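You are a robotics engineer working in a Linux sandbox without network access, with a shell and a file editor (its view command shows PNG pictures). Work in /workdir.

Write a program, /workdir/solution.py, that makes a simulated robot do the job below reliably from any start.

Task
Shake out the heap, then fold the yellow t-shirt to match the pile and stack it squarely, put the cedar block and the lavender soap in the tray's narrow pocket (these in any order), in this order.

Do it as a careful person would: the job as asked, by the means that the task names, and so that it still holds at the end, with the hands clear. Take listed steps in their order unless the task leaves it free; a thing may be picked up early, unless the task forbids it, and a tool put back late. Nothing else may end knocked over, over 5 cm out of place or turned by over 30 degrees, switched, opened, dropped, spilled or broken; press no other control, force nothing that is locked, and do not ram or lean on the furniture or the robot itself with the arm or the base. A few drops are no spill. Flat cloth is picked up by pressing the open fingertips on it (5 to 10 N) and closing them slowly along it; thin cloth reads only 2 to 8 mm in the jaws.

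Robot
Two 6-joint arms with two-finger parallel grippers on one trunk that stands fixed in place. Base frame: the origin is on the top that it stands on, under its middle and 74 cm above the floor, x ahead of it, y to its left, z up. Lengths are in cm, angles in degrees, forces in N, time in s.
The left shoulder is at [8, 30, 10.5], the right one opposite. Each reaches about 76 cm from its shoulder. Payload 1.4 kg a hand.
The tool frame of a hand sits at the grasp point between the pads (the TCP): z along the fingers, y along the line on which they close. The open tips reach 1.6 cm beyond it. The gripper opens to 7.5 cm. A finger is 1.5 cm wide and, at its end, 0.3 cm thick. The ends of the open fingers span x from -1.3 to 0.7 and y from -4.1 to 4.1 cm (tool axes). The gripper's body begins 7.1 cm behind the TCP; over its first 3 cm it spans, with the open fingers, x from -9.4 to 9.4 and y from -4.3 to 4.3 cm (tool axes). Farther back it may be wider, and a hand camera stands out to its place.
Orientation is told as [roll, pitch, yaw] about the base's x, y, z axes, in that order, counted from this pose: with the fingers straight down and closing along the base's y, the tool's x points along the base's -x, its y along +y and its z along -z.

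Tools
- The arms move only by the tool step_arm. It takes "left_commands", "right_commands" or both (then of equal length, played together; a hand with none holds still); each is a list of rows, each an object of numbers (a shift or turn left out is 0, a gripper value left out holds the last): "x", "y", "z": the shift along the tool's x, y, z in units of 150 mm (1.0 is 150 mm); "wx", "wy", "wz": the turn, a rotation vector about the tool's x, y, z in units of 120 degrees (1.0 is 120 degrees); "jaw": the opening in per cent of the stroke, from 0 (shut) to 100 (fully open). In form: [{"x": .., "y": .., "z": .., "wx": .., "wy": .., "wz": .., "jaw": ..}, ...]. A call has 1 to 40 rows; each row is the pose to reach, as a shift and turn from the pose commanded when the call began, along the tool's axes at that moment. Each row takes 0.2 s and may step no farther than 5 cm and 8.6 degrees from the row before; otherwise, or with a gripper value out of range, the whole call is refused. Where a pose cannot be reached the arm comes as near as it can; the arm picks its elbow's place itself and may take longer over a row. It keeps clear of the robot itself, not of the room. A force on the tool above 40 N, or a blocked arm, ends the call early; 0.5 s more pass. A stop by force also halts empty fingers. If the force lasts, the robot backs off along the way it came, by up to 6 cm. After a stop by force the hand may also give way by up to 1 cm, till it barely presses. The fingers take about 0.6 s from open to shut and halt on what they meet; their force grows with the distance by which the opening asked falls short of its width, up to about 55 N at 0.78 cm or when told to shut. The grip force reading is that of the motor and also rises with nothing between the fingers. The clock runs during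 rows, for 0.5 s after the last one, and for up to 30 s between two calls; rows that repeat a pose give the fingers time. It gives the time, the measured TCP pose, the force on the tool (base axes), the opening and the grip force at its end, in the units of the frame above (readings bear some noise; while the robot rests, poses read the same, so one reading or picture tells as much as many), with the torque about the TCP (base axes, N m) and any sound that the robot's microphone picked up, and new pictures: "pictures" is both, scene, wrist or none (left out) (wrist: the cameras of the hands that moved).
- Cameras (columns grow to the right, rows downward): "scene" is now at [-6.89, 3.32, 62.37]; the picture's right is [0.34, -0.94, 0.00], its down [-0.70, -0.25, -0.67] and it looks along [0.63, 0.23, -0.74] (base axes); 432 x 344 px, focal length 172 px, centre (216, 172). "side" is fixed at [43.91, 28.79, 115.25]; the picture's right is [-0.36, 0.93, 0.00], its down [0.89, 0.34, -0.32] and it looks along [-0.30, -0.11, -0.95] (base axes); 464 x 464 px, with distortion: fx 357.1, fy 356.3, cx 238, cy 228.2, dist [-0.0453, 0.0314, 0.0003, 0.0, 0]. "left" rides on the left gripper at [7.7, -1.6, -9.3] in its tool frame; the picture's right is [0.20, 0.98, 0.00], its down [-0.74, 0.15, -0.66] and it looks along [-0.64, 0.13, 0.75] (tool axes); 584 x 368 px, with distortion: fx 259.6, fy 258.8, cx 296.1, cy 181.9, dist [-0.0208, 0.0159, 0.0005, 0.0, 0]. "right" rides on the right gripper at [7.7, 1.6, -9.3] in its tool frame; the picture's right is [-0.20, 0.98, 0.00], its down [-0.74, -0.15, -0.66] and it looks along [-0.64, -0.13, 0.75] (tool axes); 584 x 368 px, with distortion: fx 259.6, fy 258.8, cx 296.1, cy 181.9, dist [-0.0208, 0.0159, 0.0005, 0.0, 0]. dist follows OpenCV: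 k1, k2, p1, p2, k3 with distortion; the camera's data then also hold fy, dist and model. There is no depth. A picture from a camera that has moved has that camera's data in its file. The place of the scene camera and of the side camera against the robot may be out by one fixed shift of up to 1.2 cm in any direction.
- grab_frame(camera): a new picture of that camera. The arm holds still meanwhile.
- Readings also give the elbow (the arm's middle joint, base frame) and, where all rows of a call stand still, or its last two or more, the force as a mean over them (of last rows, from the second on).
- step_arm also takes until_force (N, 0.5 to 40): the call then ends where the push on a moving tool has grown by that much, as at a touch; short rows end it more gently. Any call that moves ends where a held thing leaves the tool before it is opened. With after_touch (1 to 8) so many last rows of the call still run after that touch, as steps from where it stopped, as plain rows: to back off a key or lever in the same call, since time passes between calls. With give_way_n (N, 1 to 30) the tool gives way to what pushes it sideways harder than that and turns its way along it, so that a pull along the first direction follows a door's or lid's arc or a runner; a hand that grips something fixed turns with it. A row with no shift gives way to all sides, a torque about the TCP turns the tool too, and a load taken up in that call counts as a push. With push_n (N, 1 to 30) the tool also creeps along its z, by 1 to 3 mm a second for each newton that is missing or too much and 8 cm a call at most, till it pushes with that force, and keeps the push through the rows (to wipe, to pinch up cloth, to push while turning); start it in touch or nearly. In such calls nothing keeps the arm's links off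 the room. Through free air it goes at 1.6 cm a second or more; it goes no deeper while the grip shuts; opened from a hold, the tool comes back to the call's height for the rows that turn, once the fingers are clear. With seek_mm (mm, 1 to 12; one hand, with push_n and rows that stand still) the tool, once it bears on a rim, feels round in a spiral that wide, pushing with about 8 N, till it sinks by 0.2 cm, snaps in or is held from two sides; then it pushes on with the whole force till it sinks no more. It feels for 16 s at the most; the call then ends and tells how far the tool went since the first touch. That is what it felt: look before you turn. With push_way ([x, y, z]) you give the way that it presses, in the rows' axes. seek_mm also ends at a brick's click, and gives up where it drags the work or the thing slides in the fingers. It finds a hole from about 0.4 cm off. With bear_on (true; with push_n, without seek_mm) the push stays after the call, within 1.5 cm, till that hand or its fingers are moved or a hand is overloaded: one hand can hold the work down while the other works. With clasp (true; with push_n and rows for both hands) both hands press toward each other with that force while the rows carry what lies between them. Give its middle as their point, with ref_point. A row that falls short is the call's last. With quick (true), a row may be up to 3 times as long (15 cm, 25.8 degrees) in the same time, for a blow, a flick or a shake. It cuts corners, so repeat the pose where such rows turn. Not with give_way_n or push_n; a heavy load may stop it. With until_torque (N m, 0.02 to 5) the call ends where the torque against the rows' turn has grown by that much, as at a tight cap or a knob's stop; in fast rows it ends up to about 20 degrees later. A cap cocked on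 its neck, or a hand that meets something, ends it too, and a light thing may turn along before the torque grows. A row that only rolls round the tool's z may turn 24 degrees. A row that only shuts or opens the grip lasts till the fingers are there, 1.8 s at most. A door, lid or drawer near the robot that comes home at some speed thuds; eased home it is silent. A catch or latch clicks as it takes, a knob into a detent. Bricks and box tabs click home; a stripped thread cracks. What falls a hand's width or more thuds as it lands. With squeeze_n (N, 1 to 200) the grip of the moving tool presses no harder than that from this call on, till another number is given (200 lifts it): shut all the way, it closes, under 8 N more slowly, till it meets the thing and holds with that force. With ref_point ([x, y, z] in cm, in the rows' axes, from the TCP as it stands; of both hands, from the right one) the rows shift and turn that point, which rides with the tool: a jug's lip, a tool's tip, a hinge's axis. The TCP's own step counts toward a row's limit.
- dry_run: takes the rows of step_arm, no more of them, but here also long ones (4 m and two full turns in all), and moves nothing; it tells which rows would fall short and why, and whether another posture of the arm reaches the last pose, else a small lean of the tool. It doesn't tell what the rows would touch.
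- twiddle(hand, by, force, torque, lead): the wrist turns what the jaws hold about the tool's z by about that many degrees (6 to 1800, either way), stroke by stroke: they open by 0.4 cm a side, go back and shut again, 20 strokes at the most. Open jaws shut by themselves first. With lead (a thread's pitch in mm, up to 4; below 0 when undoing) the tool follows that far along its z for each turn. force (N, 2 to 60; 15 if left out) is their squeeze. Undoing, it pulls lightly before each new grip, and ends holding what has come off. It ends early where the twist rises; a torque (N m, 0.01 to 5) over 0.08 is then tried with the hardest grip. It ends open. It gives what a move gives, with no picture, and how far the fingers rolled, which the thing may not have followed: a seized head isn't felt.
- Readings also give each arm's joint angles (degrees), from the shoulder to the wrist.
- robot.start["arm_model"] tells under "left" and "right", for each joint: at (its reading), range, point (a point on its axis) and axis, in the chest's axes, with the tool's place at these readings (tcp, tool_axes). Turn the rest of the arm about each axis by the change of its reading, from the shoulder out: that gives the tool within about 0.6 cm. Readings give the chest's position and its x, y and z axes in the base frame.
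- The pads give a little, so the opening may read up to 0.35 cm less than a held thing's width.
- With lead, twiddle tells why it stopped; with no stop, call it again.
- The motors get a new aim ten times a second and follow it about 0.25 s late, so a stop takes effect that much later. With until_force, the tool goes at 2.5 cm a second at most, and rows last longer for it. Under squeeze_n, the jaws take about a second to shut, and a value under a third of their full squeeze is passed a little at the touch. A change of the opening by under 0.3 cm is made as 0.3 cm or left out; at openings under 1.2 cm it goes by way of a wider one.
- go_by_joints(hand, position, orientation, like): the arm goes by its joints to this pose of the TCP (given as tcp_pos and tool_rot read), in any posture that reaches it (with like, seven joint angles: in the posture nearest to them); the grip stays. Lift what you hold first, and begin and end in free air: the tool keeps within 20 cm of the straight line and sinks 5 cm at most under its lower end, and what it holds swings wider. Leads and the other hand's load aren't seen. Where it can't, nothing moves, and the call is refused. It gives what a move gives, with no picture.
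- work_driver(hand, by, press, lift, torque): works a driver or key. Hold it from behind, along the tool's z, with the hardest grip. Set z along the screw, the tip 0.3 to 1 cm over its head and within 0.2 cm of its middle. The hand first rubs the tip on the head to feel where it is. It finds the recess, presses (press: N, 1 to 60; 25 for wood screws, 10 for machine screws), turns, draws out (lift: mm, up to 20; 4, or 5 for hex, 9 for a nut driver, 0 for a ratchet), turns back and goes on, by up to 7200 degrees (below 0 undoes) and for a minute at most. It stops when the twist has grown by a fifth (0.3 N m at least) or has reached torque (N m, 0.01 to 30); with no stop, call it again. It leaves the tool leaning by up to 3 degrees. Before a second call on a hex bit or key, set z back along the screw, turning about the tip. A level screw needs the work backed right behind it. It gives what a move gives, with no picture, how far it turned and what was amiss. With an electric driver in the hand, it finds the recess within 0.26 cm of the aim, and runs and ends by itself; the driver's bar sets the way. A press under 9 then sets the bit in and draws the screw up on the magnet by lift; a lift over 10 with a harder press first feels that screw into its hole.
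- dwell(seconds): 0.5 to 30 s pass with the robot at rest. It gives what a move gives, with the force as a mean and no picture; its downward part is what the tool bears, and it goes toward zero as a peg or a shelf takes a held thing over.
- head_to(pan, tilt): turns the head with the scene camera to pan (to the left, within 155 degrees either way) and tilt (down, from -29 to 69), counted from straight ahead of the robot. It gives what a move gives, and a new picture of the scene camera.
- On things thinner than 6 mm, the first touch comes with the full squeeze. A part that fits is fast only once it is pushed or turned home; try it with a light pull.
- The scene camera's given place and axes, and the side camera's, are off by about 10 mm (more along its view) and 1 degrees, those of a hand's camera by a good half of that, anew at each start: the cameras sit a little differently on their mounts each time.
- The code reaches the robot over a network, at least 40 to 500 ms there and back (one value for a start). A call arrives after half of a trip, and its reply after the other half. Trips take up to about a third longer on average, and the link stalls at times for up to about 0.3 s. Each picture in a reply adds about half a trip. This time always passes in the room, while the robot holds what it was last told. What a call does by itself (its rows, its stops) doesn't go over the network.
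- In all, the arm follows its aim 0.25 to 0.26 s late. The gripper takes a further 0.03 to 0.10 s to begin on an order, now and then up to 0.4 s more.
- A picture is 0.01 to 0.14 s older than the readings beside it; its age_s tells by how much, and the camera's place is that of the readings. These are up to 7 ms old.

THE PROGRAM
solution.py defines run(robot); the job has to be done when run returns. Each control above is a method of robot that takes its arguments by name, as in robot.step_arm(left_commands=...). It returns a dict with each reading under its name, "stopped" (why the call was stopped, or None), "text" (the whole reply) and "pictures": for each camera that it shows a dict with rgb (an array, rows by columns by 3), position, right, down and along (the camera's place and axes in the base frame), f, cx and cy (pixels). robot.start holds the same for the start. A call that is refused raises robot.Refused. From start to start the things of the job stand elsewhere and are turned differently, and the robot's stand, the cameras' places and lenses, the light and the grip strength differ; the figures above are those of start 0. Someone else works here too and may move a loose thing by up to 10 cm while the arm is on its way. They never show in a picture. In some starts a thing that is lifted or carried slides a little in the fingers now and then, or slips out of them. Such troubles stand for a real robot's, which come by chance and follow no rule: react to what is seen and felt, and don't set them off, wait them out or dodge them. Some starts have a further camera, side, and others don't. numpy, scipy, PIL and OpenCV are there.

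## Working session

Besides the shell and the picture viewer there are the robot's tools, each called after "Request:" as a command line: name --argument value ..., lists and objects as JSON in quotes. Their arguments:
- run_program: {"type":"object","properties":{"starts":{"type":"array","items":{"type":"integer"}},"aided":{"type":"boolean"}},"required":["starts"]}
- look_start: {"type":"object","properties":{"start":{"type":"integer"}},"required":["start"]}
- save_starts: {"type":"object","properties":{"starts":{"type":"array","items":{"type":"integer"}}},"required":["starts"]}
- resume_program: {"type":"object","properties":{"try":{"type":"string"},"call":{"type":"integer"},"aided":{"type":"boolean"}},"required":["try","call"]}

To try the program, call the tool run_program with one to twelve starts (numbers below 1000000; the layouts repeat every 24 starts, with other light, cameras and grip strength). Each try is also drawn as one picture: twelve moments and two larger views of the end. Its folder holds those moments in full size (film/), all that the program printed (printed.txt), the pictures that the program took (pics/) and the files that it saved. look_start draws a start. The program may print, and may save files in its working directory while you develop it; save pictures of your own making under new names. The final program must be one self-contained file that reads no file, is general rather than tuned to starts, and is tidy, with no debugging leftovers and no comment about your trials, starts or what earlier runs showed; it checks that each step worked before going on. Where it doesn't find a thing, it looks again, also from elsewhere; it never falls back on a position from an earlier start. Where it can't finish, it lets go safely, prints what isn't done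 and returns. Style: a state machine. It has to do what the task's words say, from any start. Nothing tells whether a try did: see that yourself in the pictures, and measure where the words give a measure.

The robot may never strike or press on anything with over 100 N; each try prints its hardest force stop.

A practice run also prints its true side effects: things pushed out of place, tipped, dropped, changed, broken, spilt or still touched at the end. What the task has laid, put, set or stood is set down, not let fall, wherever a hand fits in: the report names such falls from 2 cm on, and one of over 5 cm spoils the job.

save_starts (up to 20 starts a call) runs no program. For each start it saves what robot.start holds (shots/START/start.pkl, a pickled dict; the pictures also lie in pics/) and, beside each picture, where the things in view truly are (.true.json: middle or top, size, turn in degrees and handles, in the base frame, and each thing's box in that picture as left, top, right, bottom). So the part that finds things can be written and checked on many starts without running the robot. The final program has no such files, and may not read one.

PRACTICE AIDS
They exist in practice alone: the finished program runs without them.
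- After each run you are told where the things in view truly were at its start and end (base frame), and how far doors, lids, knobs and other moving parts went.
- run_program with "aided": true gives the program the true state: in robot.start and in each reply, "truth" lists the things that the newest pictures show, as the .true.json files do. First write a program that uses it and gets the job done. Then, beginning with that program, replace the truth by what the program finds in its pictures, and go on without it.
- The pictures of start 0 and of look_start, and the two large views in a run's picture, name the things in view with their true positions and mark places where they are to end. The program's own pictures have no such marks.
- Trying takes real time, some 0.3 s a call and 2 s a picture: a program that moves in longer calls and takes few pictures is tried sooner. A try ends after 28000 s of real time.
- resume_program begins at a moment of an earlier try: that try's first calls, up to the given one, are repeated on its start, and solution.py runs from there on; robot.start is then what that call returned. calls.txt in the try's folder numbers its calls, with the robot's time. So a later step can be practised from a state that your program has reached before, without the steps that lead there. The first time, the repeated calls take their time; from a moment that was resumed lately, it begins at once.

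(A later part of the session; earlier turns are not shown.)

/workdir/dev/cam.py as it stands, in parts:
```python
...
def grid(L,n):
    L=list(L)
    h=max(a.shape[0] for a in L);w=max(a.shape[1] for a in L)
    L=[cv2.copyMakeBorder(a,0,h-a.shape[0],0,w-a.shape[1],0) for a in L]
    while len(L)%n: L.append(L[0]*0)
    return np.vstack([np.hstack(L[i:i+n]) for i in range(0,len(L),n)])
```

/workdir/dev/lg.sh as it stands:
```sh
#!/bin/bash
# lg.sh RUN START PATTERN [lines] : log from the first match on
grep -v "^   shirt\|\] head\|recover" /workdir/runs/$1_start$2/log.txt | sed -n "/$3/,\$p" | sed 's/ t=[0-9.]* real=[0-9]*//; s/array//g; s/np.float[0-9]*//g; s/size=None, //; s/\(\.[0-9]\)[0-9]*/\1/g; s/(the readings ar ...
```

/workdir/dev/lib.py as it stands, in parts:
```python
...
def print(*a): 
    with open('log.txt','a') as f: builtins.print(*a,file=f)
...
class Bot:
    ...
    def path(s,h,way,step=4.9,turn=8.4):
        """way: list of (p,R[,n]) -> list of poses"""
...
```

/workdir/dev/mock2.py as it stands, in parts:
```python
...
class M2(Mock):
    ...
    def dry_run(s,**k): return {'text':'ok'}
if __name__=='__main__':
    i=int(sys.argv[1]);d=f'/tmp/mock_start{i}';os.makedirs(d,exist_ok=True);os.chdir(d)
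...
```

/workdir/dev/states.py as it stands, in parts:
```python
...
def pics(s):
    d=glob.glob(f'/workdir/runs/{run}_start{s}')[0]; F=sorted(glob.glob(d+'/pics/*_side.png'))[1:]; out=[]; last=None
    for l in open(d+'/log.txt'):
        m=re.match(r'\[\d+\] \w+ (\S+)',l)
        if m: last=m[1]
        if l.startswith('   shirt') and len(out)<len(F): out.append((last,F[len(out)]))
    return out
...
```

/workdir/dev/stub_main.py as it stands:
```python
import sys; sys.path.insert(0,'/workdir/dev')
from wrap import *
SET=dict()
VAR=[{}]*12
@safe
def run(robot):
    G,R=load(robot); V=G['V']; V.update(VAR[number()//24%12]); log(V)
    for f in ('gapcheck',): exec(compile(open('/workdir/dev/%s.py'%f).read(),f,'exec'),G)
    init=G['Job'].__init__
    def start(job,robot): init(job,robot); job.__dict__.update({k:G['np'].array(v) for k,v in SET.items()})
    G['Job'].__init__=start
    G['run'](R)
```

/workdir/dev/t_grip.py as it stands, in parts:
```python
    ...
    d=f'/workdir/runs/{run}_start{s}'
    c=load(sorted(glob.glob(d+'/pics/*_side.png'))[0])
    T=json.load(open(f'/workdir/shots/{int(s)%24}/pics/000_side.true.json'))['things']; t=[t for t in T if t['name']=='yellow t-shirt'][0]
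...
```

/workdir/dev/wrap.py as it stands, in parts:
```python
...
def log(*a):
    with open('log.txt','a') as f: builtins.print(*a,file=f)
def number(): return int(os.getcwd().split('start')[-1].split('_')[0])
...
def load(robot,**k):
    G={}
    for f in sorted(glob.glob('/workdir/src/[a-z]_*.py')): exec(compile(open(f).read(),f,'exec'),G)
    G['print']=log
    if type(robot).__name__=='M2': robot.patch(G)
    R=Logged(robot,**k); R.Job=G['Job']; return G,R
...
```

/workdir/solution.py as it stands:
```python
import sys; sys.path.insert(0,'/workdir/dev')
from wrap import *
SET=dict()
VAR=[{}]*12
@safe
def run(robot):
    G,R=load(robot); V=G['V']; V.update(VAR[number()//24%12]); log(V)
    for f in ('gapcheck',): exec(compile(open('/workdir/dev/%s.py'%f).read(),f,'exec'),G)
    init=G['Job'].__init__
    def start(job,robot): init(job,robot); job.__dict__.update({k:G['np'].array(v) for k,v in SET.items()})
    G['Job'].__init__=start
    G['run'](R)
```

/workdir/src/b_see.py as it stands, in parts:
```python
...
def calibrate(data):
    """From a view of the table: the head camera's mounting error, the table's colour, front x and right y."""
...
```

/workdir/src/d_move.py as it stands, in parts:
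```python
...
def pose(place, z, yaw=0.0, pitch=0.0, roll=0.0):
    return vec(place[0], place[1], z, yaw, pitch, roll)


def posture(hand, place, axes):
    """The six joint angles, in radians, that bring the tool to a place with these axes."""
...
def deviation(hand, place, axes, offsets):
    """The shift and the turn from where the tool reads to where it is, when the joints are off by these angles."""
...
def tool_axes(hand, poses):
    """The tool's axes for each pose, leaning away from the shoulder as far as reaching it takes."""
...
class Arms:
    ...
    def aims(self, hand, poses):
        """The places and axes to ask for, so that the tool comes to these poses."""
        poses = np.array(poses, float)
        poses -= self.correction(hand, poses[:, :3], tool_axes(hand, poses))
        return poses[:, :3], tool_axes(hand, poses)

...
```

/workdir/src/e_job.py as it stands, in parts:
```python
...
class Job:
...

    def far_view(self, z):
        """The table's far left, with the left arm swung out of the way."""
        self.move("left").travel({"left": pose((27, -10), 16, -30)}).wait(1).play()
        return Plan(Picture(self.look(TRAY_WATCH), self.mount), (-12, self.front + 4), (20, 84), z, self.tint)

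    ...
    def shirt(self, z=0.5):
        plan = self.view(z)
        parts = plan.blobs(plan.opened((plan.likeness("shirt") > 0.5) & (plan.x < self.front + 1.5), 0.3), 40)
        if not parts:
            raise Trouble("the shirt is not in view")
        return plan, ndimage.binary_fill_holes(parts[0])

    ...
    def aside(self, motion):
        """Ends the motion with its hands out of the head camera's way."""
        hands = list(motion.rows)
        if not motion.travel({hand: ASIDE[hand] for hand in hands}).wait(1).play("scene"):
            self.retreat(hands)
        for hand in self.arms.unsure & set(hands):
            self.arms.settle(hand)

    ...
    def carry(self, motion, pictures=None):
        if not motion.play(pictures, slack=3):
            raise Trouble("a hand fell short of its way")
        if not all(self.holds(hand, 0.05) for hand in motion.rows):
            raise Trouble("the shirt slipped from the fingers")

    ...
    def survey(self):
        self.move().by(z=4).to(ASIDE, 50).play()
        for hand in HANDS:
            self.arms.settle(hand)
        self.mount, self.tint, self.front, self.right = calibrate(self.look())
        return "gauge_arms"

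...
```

View /workdir/out/a.png

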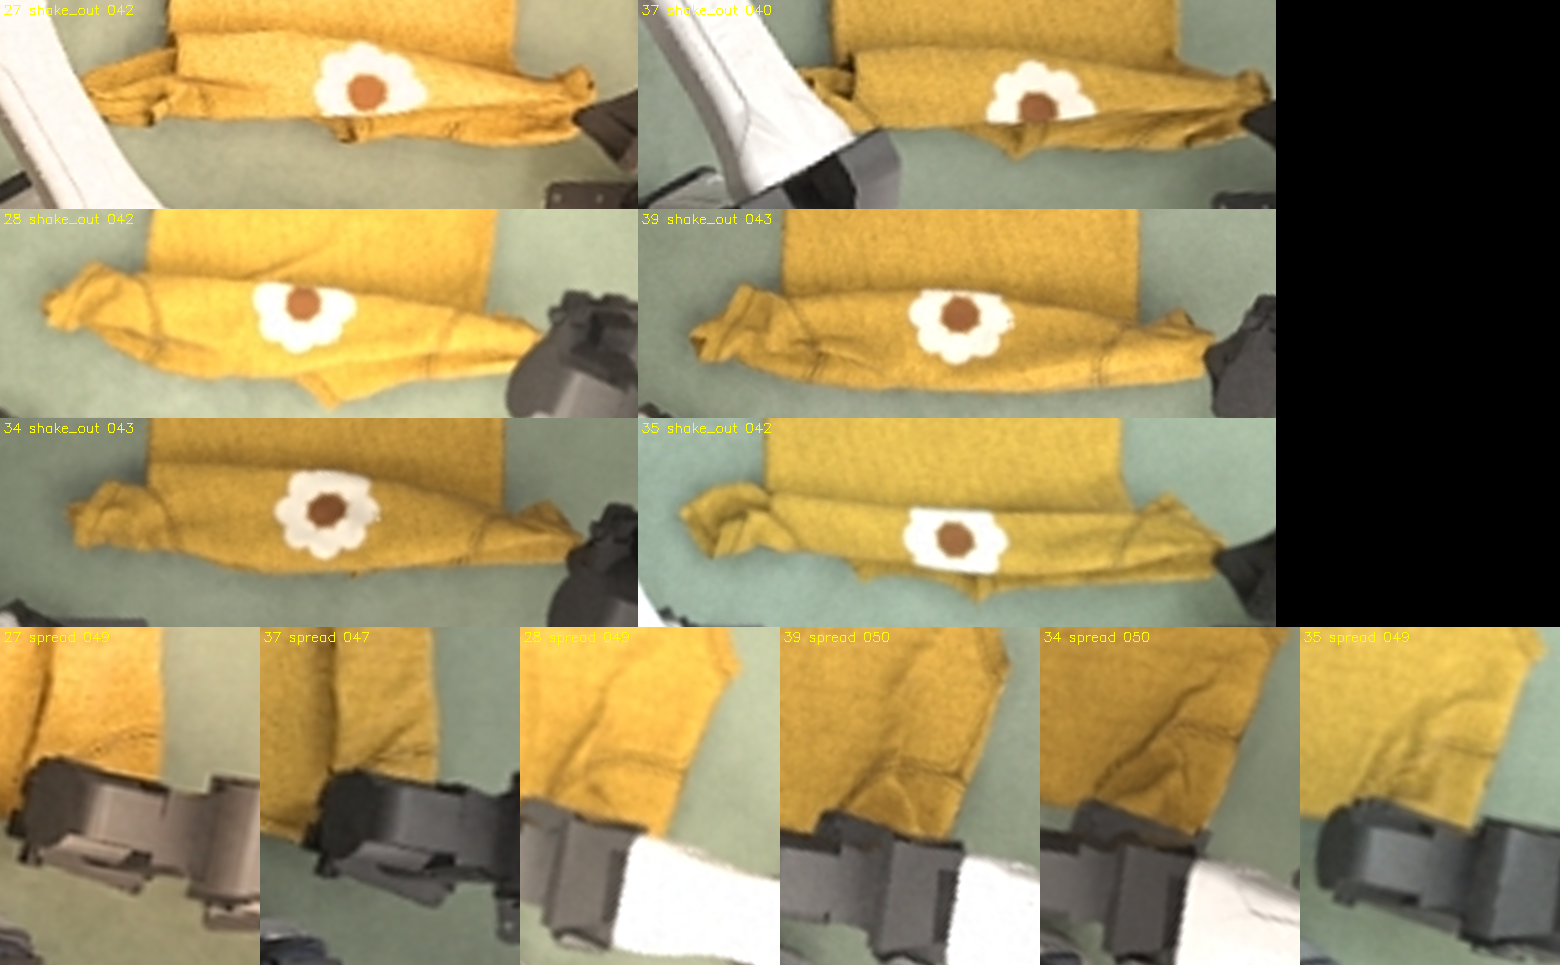

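```bash
cd /workdir/dev; cat > t_grip3.py <<'EOF'
import sys,glob,re,json
import numpy as np
G={}
for f in sorted(glob.glob('/workdir/src/[a-d]_*.py')): exec(compile(open(f).read(),f,'exec'),G)
globals().update(G)
for run in sys.argv[1:]:
  for d in sorted(glob.glob(f'/workdir/runs/{run}_start*'),key=lambda d:int(d.split('start')[-1])%24):
    s=int(d.split('start')[-1]); txt=open(d+'/log.txt').read()
    E={h:np.array(re.search(r'errors %s \d+ \[(.*?)\]'%h,txt,re.S)[1].split(),float) for h in HANDS}
    ls=[l for l in txt.split('\n') if 'step spread/pinch' in l and '| l' in l]
    m=re.findall(r'step shake_out/aside.*?\n   shirt (\S+)',txt,re.S); m2=re.search(r'step spread/carry.* real=(\d+).*\n   shirt (\S+)',txt)
    if not ls or not m or not m2: continue
    p,r=[(eval(a),eval(b)) for a,b in re.findall(r'\| [lr] (\[.*?\]) (\[.*?\])',ls[0])][0]
    c=np.array(eval(m[-1])[0]); ax=Rotation.from_euler('xyz',r,degrees=True).as_matrix()@DOWN
    sh,tu=deviation('left',np.array(p),ax,E['left'][:6]); P=np.array(p)+sh+1.6*(tu@ax)[:,2]
    c2=eval(m2[2]); cv=re.search(r'corner \[(.*?)\]',txt)[1].split()
    print(run,s,len(ls),'tip-corner',(P-c[0]*(1,1,0)).round(1),'seen-true',(np.array(cv,float)-c[0,:2]).round(1),'cz',c[0,2],'roll %.1f'%np.degrees(np.arcsin((tu@ax)[2,1])),re.findall(r' o([\d.]+) g(\d+)',ls[-1]),'-> hem',c2[0][0],c2[0][1],'neck',c2[2][:2],'real',m2[1])
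EOF
python3 t_grip3.py 035 038; python3 - <<'EOF'
import pickle,glob,numpy as np
G={}
for f in sorted(glob.glob('/workdir/src/[a-d]_*.py')): exec(compile(open(f).read(),f,'exec'),G)
out=[]
for i in range(24):
    s=pickle.load(open(f'/workdir/shots/{i}/start.pkl','rb'))
    try: out.append((i,round(G['calibrate'](s['pictures']['scene'])[2],1)))
    except Exception as e: out.append((i,None))
print(out)
EOF
grep -o "real=[0-9]*" ../runs/038_start28/log.txt | tail -1; cat ../runs/038_start28/log.txt | grep -o "step [a-z_]*.* t=[0-9.]* real=[0-9]*" | awk '{split($2,a,"/"); if(a[1]!=p){print a[1],$(NF-1),$NF}; p=a[1]}' | tr '\n' ';'
```

```text
035 48 1 tip-corner [-1.5  1.3 -0.6] seen-true [-0.3  0.6] cz 0.4 roll -4.5 [('0.28', '55')] -> hem [20.0, 18.4, 0.7] [42.6, 22.9, 0.4] neck [30.4, -19.8] real 634
035 26 1 tip-corner [-2.9  0.7 -0.6] seen-true [-1.6 -0.3] cz -3.8 roll 2.3 [('0.19', '55')] -> hem [20.0, 23.6, 0.5] [37.5, 19.9, -8.9] neck [34.5, -13.8] real 613
035 29 1 tip-corner [-1.   1.1 -0.5] seen-true [-0.   0.6] cz 0.2 roll 1.4 [('0.27', '57')] -> hem [18.5, 19.0, 0.7] [41.7, 24.5, 1.3] neck [31.3, -18.3] real 570
035 30 1 tip-corner [-0.6  0.2 -0.4] seen-true [ 0.2 -0.3] cz 0.4 roll 1.2 [('0.21', '56')] -> hem [18.5, 18.9, 0.4] [44.0, 21.8, -2.4] neck [32.1, -20.1] real 512
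035 32 2 tip-corner [-1.7  1.2 -0.6] seen-true [-0.5  0.6] cz 0.2 roll -1.3 [('0.36', '19')] -> hem [21.2, 19.1, 0.6] [41.8, 24.7, 1.3] neck [31.3, -18.2] real 691
035 33 1 tip-corner [-1.3  0.3 -0.5] seen-true [-0.2  0.6] cz 0.3 roll -3.6 [('0.27', '59')] -> hem [19.2, 18.4, 0.2] [41.5, 25.1, 0.8] neck [31.6, -18.4] real 525
035 36 1 tip-corner [-1.   1.2 -0.5] seen-true [-0.1  0.4] cz 0.6 roll 1.0 [('0.21', '56')] -> hem [19.5, 19.3, 0.4] [43.8, 20.1, 1.2] neck [32.2, -17.2] real 460
035 38 1 tip-corner [-1.   0.5 -0.4] seen-true [0.1 0.3] cz 0.3 roll 2.4 [('0.19', '54')] -> hem [19.6, 18.4, 0.2] [43.2, 19.3, 1.3] neck [31.0, -20.6] real 610
035 40 1 tip-corner [-1.5  0.8 -0.7] seen-true [-0.2  0.4] cz 1.0 roll -2.7 [('0.27', '51')] -> hem [19.2, 18.5, 0.6] [43.6, 22.8, 1.3] neck [31.0, -19.7] real 584
035 41 1 tip-corner [-1.5  1.3 -0.7] seen-true [-0.6  0.8] cz 0.2 roll -1.9 [('0.32', '60')] -> hem [20.1, 18.8, 0.4] [38.3, 22.3, 0.2] neck [32.1, -17.5] real 518
035 43 1 tip-corner [-2.9 -0.2 -0.4] seen-true [-1.8 -0.8] cz -2.2 roll -2.6 [('0.2', '52')] -> hem [19.9, 20.1, 2.1] [38.1, 18.3, -7.1] neck [31.8, -15.6] real 502
035 45 2 tip-corner [-1.8  1.1 -0.5] seen-true [-0.2  0.6] cz 0.2 roll -3.4 [('0.34', '24')] -> hem [19.1, 18.5, 0.7] [41.4, 25.4, 1.0] neck [32.4, -17.4] real 607
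038 27 1 tip-corner [-1.4  0.7 -0.5] seen-true [-0.1  0.5] cz 0.3 roll -0.6 [('0.28', '53')] -> hem [20.2, 17.8, 0.3] [43.8, 19.0, 0.2] neck [31.6, -16.0] real 648
038 28 1 tip-corner [-1.   1.  -0.3] seen-true [-0.   0.5] cz 0.5 roll 2.5 [('0.25', '56')] -> hem [19.6, 18.7, 0.7] [44.5, 20.3, 0.2] neck [31.0, -19.9] real 587
038 31 1 tip-corner [-0.9  1.1 -0.4] seen-true [-0.1  0.8] cz 0.2 roll 1.6 [('0.18', '51')] -> hem [19.8, 19.5, 0.3] [42.7, 20.1, 1.1] neck [32.1, -19.7] real 620
038 34 1 tip-corner [-1.9  1.7 -0.6] seen-true [-0.4  0.8] cz 0.3 roll -1.9 [('0.37', '53')] -> hem [20.2, 18.9, 0.8] [42.5, 25.1, 1.3] neck [32.8, -18.2] real 673
038 35 1 tip-corner [-1.2  1.1 -0.4] seen-true [-0.3  0.5] cz 0.3 roll 3.4 [('0.19', '51')] -> hem [18.6, 20.4, 0.4] [41.0, 20.5, 1.3] neck [32.1, -20.0] real 628
038 37 1 tip-corner [-1.6  1.  -0.5] seen-true [-0.5  0.4] cz 0.3 roll 0.5 [('0.24', '58')] -> hem [19.9, 18.9, 0.8] [42.5, 16.4, 1.3] neck [30.7, -13.5] real 600
038 39 1 tip-corner [-1.8  1.4 -0.6] seen-true [-0.3  0.7] cz 0.2 roll -2.9 [('0.28', '59')] -> hem [19.8, 18.7, 0.2] [41.3, 24.7, 1.2] neck [31.3, -18.1] real 677
038 42 1 tip-corner [-1.8  1.1 -0.6] seen-true [-0.4  0.7] cz 0.3 roll -0.9 [('0.32', '59')] -> hem [19.6, 18.7, 0.3] [41.4, 24.6, 1.3] neck [32.0, -18.2] real 683
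038 44 1 tip-corner [-1.3  1.2 -0.6] seen-true [-0.1  0.5] cz 0.7 roll 0.2 [('0.36', '50')] -> hem [19.7, 18.9, 0.9] [42.2, 26.7, 0.8] neck [33.8, -17.2] real 713
[(0, np.float64(51.9)), (1, np.float64(51.7)), (2, np.float64(36.9)), (3, np.float64(52.1)), (4, np.float64(46.9)), (5, np.float64(46.9)), (6, np.float64(41.9)), (7, np.float64(46.5)), (8, np.float64(51.8)), (9, np.float64(51.5)), (10, np.float64(46.9)), (11, np.float64(51.8)), (12, np.float64(51.7)), (13, np.float64(52.0)), (14, np.float64(52.0)), (15, np.float64(47.1)), (16, np.float64(46.8)), (17, np.float64(51.7)), (18, np.float64(46.9)), (19, np.float64(36.7)), (20, np.float64(46.9)), (21, np.float64(47.0)), (22, np.float64(46.9)), (23, np.float64(46.9))]
real=2028
survey t=2.1 real=3;gauge_arms t=9.4 real=12;clear_area t=45.7 real=67;shake_out t=76.5 real=163;spread t=97.0 real=467;fold_near t=112.3 real=647;draw_in t=122.1 real=722;fold_far t=134.9 real=819;draw_out t=148.9 real=936;fold_half t=161.1 real=1014;fetch_tray t=188.0 real=1249;draw_up t=221.8 real=1352;shift_tray t=236.2 real=1472;stack t=256.6 real=1612;return_tray t=274.2 real=1787;hand_over t=309.8 real=1878;stow t=322.0 real=1897;hand_over t=357.0 real=1954;stow t=369.1 real=1974;finish t=399.6 real=2026;
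```

```bash
cd /workdir/dev; W=250 ./lg.sh 038 50 shake_out 22; echo; W=250 ./lg.sh 038 67 shake_out 16; echo; W=330 ./lg.sh 038 25 spread/carry 8; cat bulk.py
```

```text
[34] step shake_out/pinch STOP:stopped in row 12 (left hand): the arm was blocked (arm near the robot's body) | l [9.4,15.9,2.6] [0,1,20] F[0,0,-1] o3.8 g0 | r [19.8,-4.6,2.7] [0,0,55] F[-1,1,0] o3.8 g0
shake_out: the hands did not get to the shirt
 dry left : row 3, 4 (row 3: the robot's body; short by 3.4 cm and 0.0 degrees; no clear posture reaches the last 
 dry left : row 3, 4 (row 3: the robot's body; short by 3.9 cm and 0.0 degrees; no clear posture reaches the last 
 dry left : row 3, 4 (row 3: the robot's body; short by 4.3 cm and 0.0 degrees; no clear posture reaches the last 
 dry left : row 3, 4 (row 3: the robot's body; short by 2.7 cm and 0.0 degrees; no clear posture reaches the last 
 dry left : row 3, 4 (row 3: the robot's body; short by 4.3 cm and 0.0 degrees; no clear posture reaches the last 
 dry left : row 3, 4 (row 3: the robot's body; short by 3.7 cm and 0.0 degrees; no clear posture reaches the last 
 dry left : row 3, 4 (row 3: the robot's body; short by 4.3 cm and 0.0 degrees; no clear posture reaches the last 
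 dry left : row 3, 4 (row 3: the robot's body; short by 2.8 cm and 0.0 degrees; no clear posture reaches the last 
 dry left : row 3, 4 (row 3: the robot's body; short by 4.1 cm and 0.0 degrees; no clear posture reaches the last 
 gap 1.5 row 4 own 2.2 row 2 of 21
[56] step shake_out/pinch | l [8.8,13.8,2.0] [-4,0,-21] F[0,0,15] o0.2 g55 | r [19.4,-3.9,2.0] [1,-1,56] F[0,2,10] o0.2 g55
 gap 1.5 row 2 own 4.8 row 0 of 17
[57] step shake_out/carry | l [38.6,26.4,35.5] [17,-38,-33] F[-2,1,-6] o0.2 g55 | r [38.8,-17.0,35.4] [-8,-42,35] F[-3,-1,-6] o0.2 g55
[58] step shake_out/carry | l [18.6,24.7,11.4] [-1,0,35] F[2,0,2] o0.2 g56 | r [15.4,-17.7,10.7] [18,-28,-14] F[0,1,2] o0.2 g55
[59] step shake_out/aside | l [24.3,41.9,15.0] [0,0,6] F[-1,-1,-1] o3.9 g0
 dry left : row 3, 4 (row 3: the other arm; short by 10.2 cm and 0.0 degrees; no clear posture reaches the last po
 dry left : row 3, 4 (row 3: the other arm; short by 2.0 cm and 0.0 degrees; no clear posture reaches the last pos
 dry left : row 3, 4 (row 3: the other arm; short by 9.3 cm and 1.0 degrees; no clear posture reaches the last pos
 dry left : row 2, 3, 4 (row 2: the other arm; short by 0.6 cm and 0.0 degrees; no clear posture reaches the last 
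corner [ 21.9 -20.0] -60.9 [ 21.1 -18.6 0.7 -125.9 30.

[32] step shake_out/pinch STOP:stopped in row 14 (left hand): the arm was blocked (arm near the robot's body) | l [11.6,17.3,2.4] [0,1,28] F[0,0,0] o3.8 g0 | r [25.5,3.5,2.8] [0,0,70] F[0,0,0] o3.7 g0
shake_out: the hands did not get to the shirt
 gap 2.0 row 0 own 2.7 row 0 of 5
 gap 2.8 row 1 own 2.7 row 0 of 2
 dry left : row 3, 4 (row 3: the robot's body; short by 2.4 cm and 0.0 degrees; no clear posture reaches the last 
 dry left : row 3, 4 (row 3: the robot's body; short by 2.7 cm and 0.0 degrees; no clear posture reaches the last 
 dry left : row 3, 4 (row 3: the robot's body; short by 3.1 cm and 0.0 degrees; no clear posture reaches the last 
 dry left : row 4 (row 4: the robot's body; short by 0.6 cm and 0.0 degrees; no clear posture reaches the last pos
 dry left : row 3, 4 (row 3: the robot's body; short by 2.4 cm and 0.0 degrees; no clear posture reaches the last 
 dry left : row 3, 4 (row 3: the robot's body; short by 1.7 cm and 0.0 degrees; no clear posture reaches the last 
 dry left : row 3, 4 (row 3: the robot's body; short by 2.4 cm and 0.0 degrees; no clear posture reaches the last 
 dry left : row 3, 4 (row 3: the robot's body; short by 1.7 cm and 0.0 degrees; no clear posture reaches the last 
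 dry left : row 3, 4 (row 3: the robot's body; short by 2.8 cm and 0.0 degrees; no clear posture reaches the last 
 gap -0.7 row 5 own 2.7 row 3 of 22
[54] step shake_out/pinch | l [12.0,16.0,11.4] [-1,0,-11] F[1,1,2] o3.8 g0 | r [25.1,2.8,11.7] [0,-1,71] F[-3,-6,-3] o3.7 g0
 > right (row 6: the other arm; short by 0.6 cm and 1.0 degrees)

arry/,$p
arry/,$p
arry/,$p
arry/,$p
arry/,$p
arry/,$p
HAND_BULK = np.array([(-4.4, 0, -13.5, 3.5), (-4.4, 0, -10.5, 3.6), (-4.4, 2, -8.3, 3), (-4.4, -2, -8.3, 3),
                      (-6.9, 0, -8.3, 2.8), (-1.9, 0, -8.3, 2.8), (-2.5, 0, -5, 2.8), (-0.8, 0, -1.5, 2.2),
                      (2, 0, -9.2, 1.3), (5, 0, -9.5, 1.3), (8.4, 0, -9.7, 2.4)])
POLE = np.array([(-0.275 * z, 0, z, 5.0 if z < 6 else 2.5) for z in range(0, 60, 4)])
def bulk(hand, places, axes):
    """The arm's body as balls (x, y, z, radius), from its base to its fingers, for each of several poses."""
    swing, lift, elbow, bend = posture(hand, places, axes).T[:4, :, None]
    way = lambda angle: np.c_[np.sin(angle) * np.cos(swing), np.sin(angle) * np.sin(swing), np.cos(angle)]
    root = SHOULDER[hand] + 2 * way(0 * lift + np.pi / 2)
    knee = root + UPPER_ARM * way(lift)
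    hump, cuff = knee + 5 * way(lift + elbow - np.pi / 2), knee + FOREARM * way(lift + elbow)
    wrist = cuff + WRIST * way(lift + elbow + bend)
    links = [(0 * root + SHOULDER[hand] - (0, 0, 7), root, 4.6, 2), (root + 5 * way(lift), knee - 4 * way(lift), 3.3, 5),
             (knee, hump + 2 * way(lift + elbow), 4.8, 2), (hump + 6 * way(lift + elbow), cuff, 3.7, 5),
             (wrist, wrist + 7 * way(lift + elbow + bend - np.pi / 2), 3.6, 3)]
    balls = [np.c_[a + share * (b - a), np.full(len(a), radius)] for a, b, radius, count in links
             for share in np.linspace(0, 1, count)]
    balls += [np.c_[places + axes @ ball[:3], np.full(len(places), ball[3])] for ball in HAND_BULK]
    return np.stack(balls, 1)


def room(first, second):
    """The least gap between two sets of balls."""
    apart = np.linalg.norm(first[..., :, None, :3] - second[..., None, :, :3], axis=-1)
    return (apart - first[..., :, None, 3] - second[..., None, :, 3]).min((-1, -2))
```

```bash
cd /workdir/dev; W=330 ./lg.sh 038 25 'spread.carry' 9; grep -A2 errors ../runs/038_start25/log.txt | grep -v "^\[\|--"; cat probe_sol.py; python3 - <<'EOF'
import glob,numpy as np
G={}
for f in sorted(glob.glob('/workdir/src/[a-d]_*.py')): exec(compile(open(f).read(),f,'exec'),G)
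globals().update(G)
np.set_printoptions(suppress=True,linewidth=150)
for x in (56,52):
 for z in (37,26,17,10):
  for yaw in (70,45,20):
    p=pose((x,-11.5),z,yaw)[None]; ax=tool_axes('right',p)
    print(x,z,yaw,'lean %.0f'%np.degrees(np.arccos(-ax[0,2,2])),np.degrees(posture('right',p[:,:3],ax))[0].round())
EOF
```

```text
[37] step spread/carry | l [56.0,18.8,27.2] [-4,-45,-7] F[4,0,3] o0.3 g50 | r [56.4,-12.0,37.2] [-55,-37,88] F[1,0,4] o0.2 g51
[38] step spread/carry | l [55.8,18.7,16.9] [-3,-28,-8] F[7,-1,2] o0.3 g51 | r [56.2,-12.0,27.5] [-37,-28,78] F[3,3,5] o0.2 g51
 > right (row 3: joint 3 at its end (1 is at the shoulder); short by 1.4 cm and 2.0 degrees)
[40] step spread/carry | l [56.0,18.8,8.2] [-2,-17,-8] F[-7,1,-3] o0.3 g51 | r [57.1,-11.6,16.0] [-22,-19,71] F[12,6,8] o0.2 g51
 > right (row 2: joint 3, 4 at its end (1 is at the shoulder); short by 2.2 cm and 3.0 degrees)
[42] step spread/carry STOP:stopped in row 2 (right hand): the arm was blocked | l [55.6,18.8,7.7] [-2,-16,-8] F[-4,0,-1] o0.3 g51 | r [56.5,-11.8,12.0] [-18,-15,70] F[-6,-2,-2] o0.2 g50
 > right (row 1: joint 3, 4 at its end (1 is at the shoulder); short by 3.7 cm and 7.0 degrees)
spread: a hand fell short of its way
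take block [ 37.8 -32.2] 6 [6. 0. 0.]
errors left 4 [ 0.2  0.2  0.1 -0.9  0.1  2.9  0.1 -0.1 -0.8  0.   0.1  0.1]
   shirt [[[44.7,10.2,0.1],[37.5,11.2,0.1],[34.5,22.4,0.1],[40.4,2.9,0.1]],'neck',[29.3,15.9,0.5],'open',0.2,'top',11.1]
errors right 4 [-0.3  0.3 -0.1 -2.5  0.5 -3.   0.1  0.3 -0.7 -0.2  0.1  0. ]
   shirt [[[44.7,10.2,0.1],[37.5,11.2,0.1],[34.5,22.4,0.1],[40.4,2.9,0.1]],'neck',[29.3,15.9,0.5],'open',0.2,'top',11.1]
"""as solution.py: dry-runs the recorded mock paths in /workdir/out/rec/*.pkl"""
import sys; sys.path.insert(0,'/workdir/dev')
from wrap import *
import pickle
from scipy.spatial.transform import Rotation as Rot
@safe
def run(robot):
    G,R=load(robot,side=False); job=G['Job'](robot); job.survey(); A=job.arms; H=G['HANDS']
    files=sorted(glob.glob('/workdir/out/rec/*.pkl'))[number()//24%4::4]
    for f in files:
        rec=pickle.load(open(f,'rb')); P=np.array([[r[1][k][0] for k in(0,1)] for r in rec]); Q=np.array([[r[1][k][1] for k in(0,1)] for r in rec])
        home=np.flatnonzero(np.abs(P-[(24,42,15),(24,-42,15)]).max((1,2))<0.2)
        segs=[]
        for a,b in zip(home,home[1:]):
            run=np.r_[0,np.cumsum(np.linalg.norm(np.diff(P[a:b+1],axis=0),axis=2).max(1))]; n=int(run[-1]//230)+1
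            cuts=a+np.searchsorted(run,np.linspace(0,run[-1],n+1)); cuts[-1]=b; segs+=[(max(c-1,a),d) for c,d in zip(cuts,cuts[1:])]
        for a,b in segs:
            if b-a<4: continue
            F=np.c_[P.reshape(len(P),-1),15*Q.reshape(len(Q),-1)]; idx=list(range(a,b+1))
            while len(idx)>41:
                X=F[idx]; d=X[2:]-X[:-2]; e=X[1:-1]-X[:-2]; t=np.clip((e*d).sum(1)/((d*d).sum(1)+1e-9),0,1)
                idx.pop(1+int(np.linalg.norm(e-t[:,None]*d,axis=1).argmin()))
            idx=idx[1:]
            try: t=robot.dry_run(**{h+'_commands':[G['row_between'](A.aim[h],(P[i,k],Q[i,k])) for i in idx] for k,h in enumerate(H)})['text']
            except robot.Refused as e: log(f[-14:],rec[a+3][0],'refused',str(e)[:100]); continue
            if 'fall short' in t:
                import re
                for l in t.split('\n'):
                    m=re.search(r'(left|right).*?row (\d+)',l)
                    if m:
                        i=idx[int(m[2])-1]; k=H.index(m[1]); log(f[-14:],rec[i][0],P[i,k].round(1),Rot.from_matrix(Q[i,k]@G['DOWN']).as_euler('ZYX',degrees=True).round()*(1,-1,1),l[:230].replace('hand would fall short','').replace('the arm would meet',''))
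    log('done')
56 37 70 lean 62 [ 25.  31.  14.  73.  86. -47.]
56 37 45 lean 65 [ 23.  30.  16.  69.  88. -24.]
56 37 20 lean 65 [20. 32. 12. 71. 90.  0.]
56 26 70 lean 43 [ 25.  39.  15.  83.  87. -46.]
56 26 45 lean 45 [ 23.  40.  13.  82.  88. -23.]
56 26 20 lean 47 [20. 38. 18. 78. 90.  0.]
56 17 70 lean 29 [ 24.  49.  14.  88.  88. -46.]
56 17 45 lean 32 [ 22.  48.  15.  85.  89. -23.]
56 17 20 lean 32 [20. 49. 12. 86. 90.  0.]
56 10 70 lean 20 [ 24.  57.  13.  90.  89. -46.]
56 10 45 lean 23 [ 22.  56.  14.  87.  89. -23.]
56 10 20 lean 24 [20. 57. 12. 87. 90.  0.]
52 37 70 lean 57 [ 27.  29.  12.  83.  86. -45.]
52 37 45 lean 59 [ 25.  29.  12.  80.  88. -22.]
52 37 20 lean 60 [22. 28. 13. 79. 90.  2.]
52 26 70 lean 36 [ 26.  38.  14.  92.  87. -45.]
52 26 45 lean 39 [ 24.  38.  12.  91.  89. -21.]
52 26 20 lean 40 [22. 37. 15. 88. 90.  2.]
52 17 70 lean 22 [ 26.  46.  16.  96.  88. -44.]
52 17 45 lean 24 [ 24.  48.  13.  95.  89. -21.]
52 17 20 lean 25 [22. 45. 17. 92. 90.  2.]
52 10 70 lean 12 [ 26.  56.  14.  98.  89. -44.]
52 10 45 lean 15 [ 24.  57.  12.  97.  89. -21.]
52 10 20 lean 16 [22. 55. 15. 94. 90.  2.]
```

```bash
cd /workdir/dev; cat > plans.py <<'EOF'
"""plans.py state[:k] RUN_START... -> out/a.png : the program's own plan view with the shirt mask. env S,N,X,Y,Z"""
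import sys,glob,re,os
from cam import load,grid
G={}
for f in sorted(glob.glob('/workdir/src/[a-e]_*.py')): exec(compile(open(f).read(),f,'exec'),G)
globals().update({k:v for k,v in G.items() if k not in('load','grid')})
E=os.environ.get
def scenes(rs):
    d='/workdir/runs/'+rs.replace('_','_start'); F=sorted(glob.glob(d+'/pics/*_side.png'))[1:]; out=[]; last=None
    S=sorted(glob.glob(d+'/pics/*_scene.png'))
    for l in open(d+'/log.txt'):
        m=re.match(r'\[\d+\] \w+ (\S+)',l)
        if m: last=m[1]
        if l.startswith('   shirt') and len(out)<len(F):
            n=int(F[len(out)].split('/')[-1][:3]); out.append((last,[s for s in S if int(s.split('/')[-1][:3])<=n][-1],l[9:]))
    return S,out
class Fake(Job):
    def __init__(s,rs):
        S,s.P=scenes(rs); s.mount,s.tint,s.front,s.right=calibrate(load(S[1])); s.tray=None; s.size=PILE; s.body=31.3; s.tries=0; s.pile=vec(3.2,0)
    def pick(s,n):
        n,_,k=n.partition(':'); c=[(f,l) for st,f,l in s.P if st.split('/')[0]==n and 'far_view' not in st and not st.endswith('/look')]
        f,l=c[int(k or -1)]; s.pic=load(f); s.truth=l; return f
    def look(s,head=None): return s.pic
def draw(plan,mask=None,txt='',S=5,X=(0,58),Y=(-30,32),pts=()):
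    im=np.uint8(np.clip(plan.rgb[:,:,::-1],0,255)).copy()
    if mask is not None: im[mask&~ndimage.binary_erosion(mask)]=(255,0,0)
    xs=np.arange(X[1],X[0],-1/S); ys=np.arange(Y[1],Y[0],-1/S); A,B=np.meshgrid(xs,ys,indexing='ij')
    im=cv2.remap(im,np.float32((B-plan.origin[1])/plan.cell),np.float32((A-plan.origin[0])/plan.cell),cv2.INTER_LINEAR)
    for p in pts: cv2.circle(im,(int((Y[1]-p[1])*S),int((X[1]-p[0])*S)),3,(0,0,255),-1)
    for i,t in enumerate(txt.split('\n')): cv2.putText(im,t,(3,14+14*i),0,.45,(0,255,255),1)
    return im
if __name__=='__main__':
    L=[]
    for rs in sys.argv[2:]:
        j=Fake(rs)
        for n in sys.argv[1].split(','):
            try: j.pick(n); plan,mask=j.shirt(float(E('Z',.5)))
            except (IndexError,Trouble): continue
            L.append(draw(plan,mask,rs+' '+n,float(E('S',4.2)),eval(E('X','0,58')),eval(E('Y','-30,32'))))
    cv2.imwrite('/workdir/out/a.png',grid(L,int(E('N',6))))
EOF
python3 plans.py spread,fold_near 038_27 038_28 038_31 038_34 038_35 038_37 035_41 035_36 035_43
```

```text
(no output)
```

View /workdir/out/a.png

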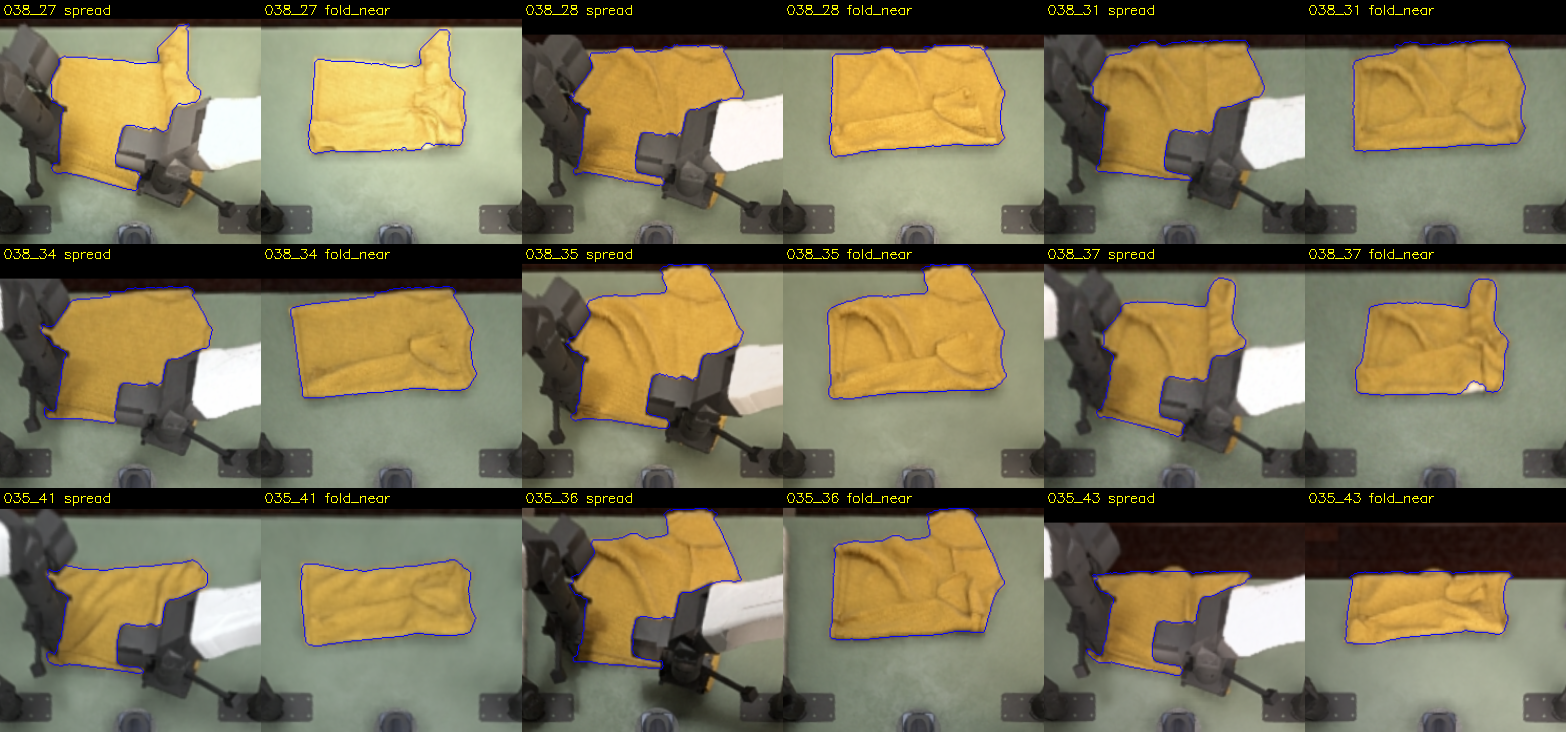

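```bash
cd /workdir; cat > dev/probe_near.py <<'EOF'
import sys; sys.path.insert(0,'/workdir/dev')
from wrap import *
import re
@safe
def run(robot):
    G,R=load(robot,side=False); job=G['Job'](robot); job.survey(); A=job.arms; pose=G['pose']
    k=number()//24%4
    for yaw in [(25,0,-20),(-40,-70,-100),(-130,-160,-180)][k]:
      for pitch,roll in ((0,0),(-12,0),(12,0),(0,12),(0,-12)):
        out=[]
        for y in (13,15,17,19):
          o=[]
          for z in (1,6):
            way=[pose((28,25),14,yaw/2),pose((24,y),12,yaw,pitch,roll),pose((20,y),z,yaw,pitch,roll),pose((12,y),z,yaw,pitch,roll),pose((4,y),z,yaw,pitch,roll)]
            t=robot.dry_run(left_commands=[G['row_between'](A.aim['left'],r) for r in zip(*A.aims('left',way))])['text']
            m=re.search(r'\(row (\d+):.*?short by ([\d.]+) cm',t)
            o.append('4' if not m else '%.0f'%({5:4,4:12,3:20}.get(int(m[1]),90)+float(m[2])))
          out.append('/'.join(o))
        log(yaw,pitch,roll,*out)
EOF
cp dev/probe_near.py solution.py
```

```text
(no output)
```

Request:
run_program --starts '[2,26,50]' --aided true

```text
start 2: the program ran to its end; ended at 12 s after 124 calls; force stops 0; side effects: none; picture: runs/039_start2/film.png
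truly, at the start (base frame, cm): yellow t-shirt middle [13.9, 5.1, 3.2], its own corners (two of the hem, then the upper outer ends) [[21.8, 5.5, 0.1], [14.6, 4.7, 0.1], [9.0, 15.0, 0.1], [19.3, -2.7, 0.1]], the middle of its top edge [5.5, 7.4, 0.5], 20% lying open; cedar block middle [23.2, -14.5, 1.0], turned 89.0 degrees; tray's narrow pocket top [1.3, 63.0, 0.4], turned 90.0 degrees; lavender soap middle [13.6, -18.6, 1.0], turned 63.0 degrees; folded t-shirt middle [18.9, 63.2, 3.6], turned 91.0 degrees; folded t-shirt middle [18.1, 63.1, 1.5], turned 89.0 degrees; drawer tray middle [15.5, 63.0, 1.3], turned 90.0 degrees
truly, at the end (base frame, cm): yellow t-shirt middle [13.9, 5.1, 3.2], its own corners (two of the hem, then the upper outer ends) [[21.8, 5.5, 0.1], [14.6, 4.7, 0.1], [9.0, 15.0, 0.1], [19.3, -2.7, 0.1]], the middle of its top edge [5.5, 7.4, 0.5], 20% lying open; cedar block middle [23.2, -14.5, 1.0], turned 89.0 degrees; tray's narrow pocket top [1.3, 63.0, 0.4], turned 90.0 degrees; lavender soap middle [13.6, -18.6, 1.0], turned 63.0 degrees; folded t-shirt middle [18.9, 63.2, 3.6], turned 91.0 degrees; folded t-shirt middle [18.1, 63.1, 1.5], turned 89.0 degrees; drawer tray middle [15.5, 63.0, 1.3], turned 90.0 degrees

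start 26: the program ran to its end; ended at 33 s after 124 calls; force stops 0; side effects: none; picture: runs/039_start26/film.png
truly, at the start (base frame, cm): yellow t-shirt middle [13.9, 5.1, 3.2], its own corners (two of the hem, then the upper outer ends) [[21.8, 5.5, 0.1], [14.6, 4.7, 0.1], [9.0, 15.0, 0.1], [19.3, -2.7, 0.1]], the middle of its top edge [5.5, 7.4, 0.5], 20% lying open; cedar block middle [23.2, -14.5, 1.0], turned 89.0 degrees; tray's narrow pocket top [1.3, 63.0, 0.4], turned 90.0 degrees; lavender soap middle [13.6, -18.6, 1.0], turned 63.0 degrees; folded t-shirt middle [18.9, 63.2, 3.6], turned 91.0 degrees; folded t-shirt middle [18.1, 63.1, 1.5], turned 89.0 degrees; drawer tray middle [15.5, 63.0, 1.3], turned 90.0 degrees
truly, at the end (base frame, cm): yellow t-shirt middle [13.9, 5.1, 3.2], its own corners (two of the hem, then the upper outer ends) [[21.8, 5.5, 0.1], [14.6, 4.7, 0.1], [9.0, 15.0, 0.1], [19.3, -2.7, 0.1]], the middle of its top edge [5.5, 7.4, 0.5], 20% lying open; cedar block middle [23.2, -14.5, 1.0], turned 89.0 degrees; tray's narrow pocket top [1.3, 63.0, 0.4], turned 90.0 degrees; lavender soap middle [13.6, -18.6, 1.0], turned 63.0 degrees; folded t-shirt middle [18.9, 63.2, 3.6], turned 91.0 degrees; folded t-shirt middle [18.1, 63.1, 1.5], turned 89.0 degrees; drawer tray middle [15.5, 63.0, 1.3], turned 90.0 degrees

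start 50: the program ran to its end; ended at 47 s after 124 calls; force stops 0; side effects: none; picture: runs/039_start50/film.png
truly, at the start (base frame, cm): yellow t-shirt middle [13.9, 5.1, 3.2], its own corners (two of the hem, then the upper outer ends) [[21.8, 5.5, 0.1], [14.6, 4.7, 0.1], [9.0, 15.0, 0.1], [19.3, -2.7, 0.1]], the middle of its top edge [5.5, 7.4, 0.5], 20% lying open; cedar block middle [23.2, -14.5, 1.0], turned 89.0 degrees; tray's narrow pocket top [1.3, 63.0, 0.4], turned 90.0 degrees; lavender soap middle [13.6, -18.6, 1.0], turned 63.0 degrees; folded t-shirt middle [18.9, 63.2, 3.6], turned 91.0 degrees; folded t-shirt middle [18.1, 63.1, 1.5], turned 89.0 degrees; drawer tray middle [15.5, 63.0, 1.3], turned 90.0 degrees
truly, at the end (base frame, cm): yellow t-shirt middle [13.9, 5.1, 3.2], its own corners (two of the hem, then the upper outer ends) [[21.8, 5.5, 0.1], [14.6, 4.7, 0.1], [9.0, 15.0, 0.1], [19.3, -2.7, 0.1]], the middle of its top edge [5.5, 7.4, 0.5], 20% lying open; cedar block middle [23.2, -14.5, 1.0], turned 89.0 degrees; tray's narrow pocket top [1.3, 63.0, 0.4], turned 90.0 degrees; lavender soap middle [13.6, -18.6, 1.0], turned 63.0 degrees; folded t-shirt middle [18.9, 63.2, 3.6], turned 91.0 degrees; folded t-shirt middle [18.1, 63.1, 1.5], turned 89.0 degrees; drawer tray middle [15.5, 63.0, 1.3], turned 90.0 degrees
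```

```bash
cd /workdir; cp dev/stub_main.py solution.py; grep -h '^-\?[0-9]\|Error' runs/039_start*/log.txt | paste - - - - -
```

```text
25 0 0 9/4 13/10 14/12 14/13	25 -12 0 10/4 12/10 13/12 13/13	25 12 0 11/8 13/10 14/12 15/14	25 0 12 6/4 11/10 13/12 13/13	25 0 -12 12/4 14/10 14/12 14/15
0 0 0 9/4 11/9 11/11 11/12	0 -12 0 8/4 10/9 11/11 11/12	0 12 0 10/4 12/9 12/11 12/12	0 0 12 4/4 10/9 11/11 11/11	0 0 -12 10/4 11/10 11/11 11/12
-20 0 0 6/4 9/8 10/10 10/10	-20 -12 0 4/4 8/8 9/10 10/10	-20 12 0 8/4 10/8 11/9 11/10	-20 0 12 4/4 8/8 10/10 10/10	-20 0 -12 8/4 9/8 10/10 10/10
-40 0 0 4/4 6/5 8/8 18/9	-40 -12 0 4/4 5/6 7/8 8/9	-40 12 0 5/4 8/5 19/8 23/20	-40 0 12 4/4 6/5 8/8 9/9	-40 0 -12 4/4 6/5 16/8 19/16
-70 0 0 5/4 14/4 16/14 18/16	-70 -12 0 8/5 7/4 12/5 15/11	-70 12 0 15/4 18/15 19/17 19/18	-70 0 12 9/6 7/4 18/16 20/18	-70 0 -12 4/4 13/4 15/13 16/14
-100 0 0 4/4 11/7 13/11 16/14	-100 -12 0 12/4 5/4 11/11 15/14	-100 12 0 11/8 12/11 15/12 16/14	-100 0 12 10/6 14/12 15/14 17/14	-100 0 -12 4/4 8/4 10/8 14/14
-130 0 0 6/5 13/4 15/12 16/14	-130 -12 0 9/8 12/8 15/12 17/14	-130 12 0 4/4 13/4 15/13 16/14	-130 0 12 5/4 15/7 17/13 18/15	-130 0 -12 6/4 10/4 13/13 15/14
-160 0 0 9/4 15/10 18/13 20/14	-160 -12 0 11/8 16/10 21/13 22/14	-160 12 0 9/4 14/10 17/13 90/90	-160 0 12 14/4 19/10 23/13 25/18	-160 0 -12 10/6 11/10 16/12 17/13
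-180 0 0 91/91 91/91 91/91 91/91	-180 -12 0 19/4 23/11 90/90 90/90	-180 12 0 93/93 92/92 92/92 91/91	-180 0 12 93/93 98/98 98/98 92/92	-180 0 -12 8/6 16/10 25/11 26/23
```

```bash
cd /workdir; grep -B7 -A1 -m1 'shake_out/pinch' runs/038_start50/log.txt | cut -c1-200;  grep -B7 -m1 'shake_out/pinch' runs/038_start67/log.txt | cut -c1-200; grep -n '^3[3-5]\b' runs/038_start50/calls.txt | cut -c1-600
```

```text
   dry right : row 3, 4 (row 3:  the robot's body; short by 1.8 cm and 0.0 degrees; no clear posture reaches the last
take soap [ 13.7 -18.6] 64 [-26. -15.   0.]
[27] step clear_area/take t=57.8 real=102 | r [13.7,-18.8,2.4] [0,14,-27] F[1,-1,2] o5.53 g33
   gap 40.5 row 0 own 0.2 row 6 of 20
[29] step clear_area/put/bring t=63.0 real=112 | r [24.3,-32.8,1.6] [0,14,89] F[0,2,4] o5.53 g33
[30] step clear_area/put/let_go/aside t=66.9 real=118 | r [24.1,-41.7,14.6] [0,0,0] F[0,0,-1] o7.5 g0
[31] step clear_area t=68.2 real=120 | r [24.1,-41.7,14.7] [0,0,0] F[-2,1,-2] o7.5 g0
[34] step shake_out/pinch t=72.3 real=141 STOP:stopped in row 12 (left hand): the arm was blocked (arm near the robot's body); the commanded pose is now the measured one | l [9.4,15.9,2.6] [0,1,20] F[
shake_out: the hands did not get to the shirt
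[24] step clear_area/take t=55.1 real=102 | r [14.1,-16.3,2.0] [0,0,-2] F[-1,0,1] o5.6 g29
   dry right : row 1, 2, 3, 4 (row 1:  the robot's body; short by 14.7 cm and 63.0 degrees; another posture of the ar
   gap 38.3 row 0 own -0.7 row 3 of 10
[27] step clear_area/put/bring t=58.5 real=109 | r [24.8,-33.0,2.0] [0,0,4] F[0,1,4] o5.6 g30
[28] step clear_area/put/let_go/aside t=61.7 real=114 | r [23.7,-43.2,14.9] [-1,0,4] F[-2,1,-2] o7.49 g0
[29] step clear_area t=62.9 real=117 | r [23.7,-43.2,14.9] [-1,0,4] F[-2,1,-1] o7.49 g0
   gap 1.9 row 5 own 2.7 row 11 of 22
[32] step shake_out/pinch t=67.1 real=136 STOP:stopped in row 14 (left hand): the arm was blocked (arm near the robot's body); the commanded pose is now the measured one | l [11.6,17.3,2.4] [0,1,28] F
33:33 69.0 s dry_run
34:34 72.3 s step_arm
35:35 74.4 s step_arm
```

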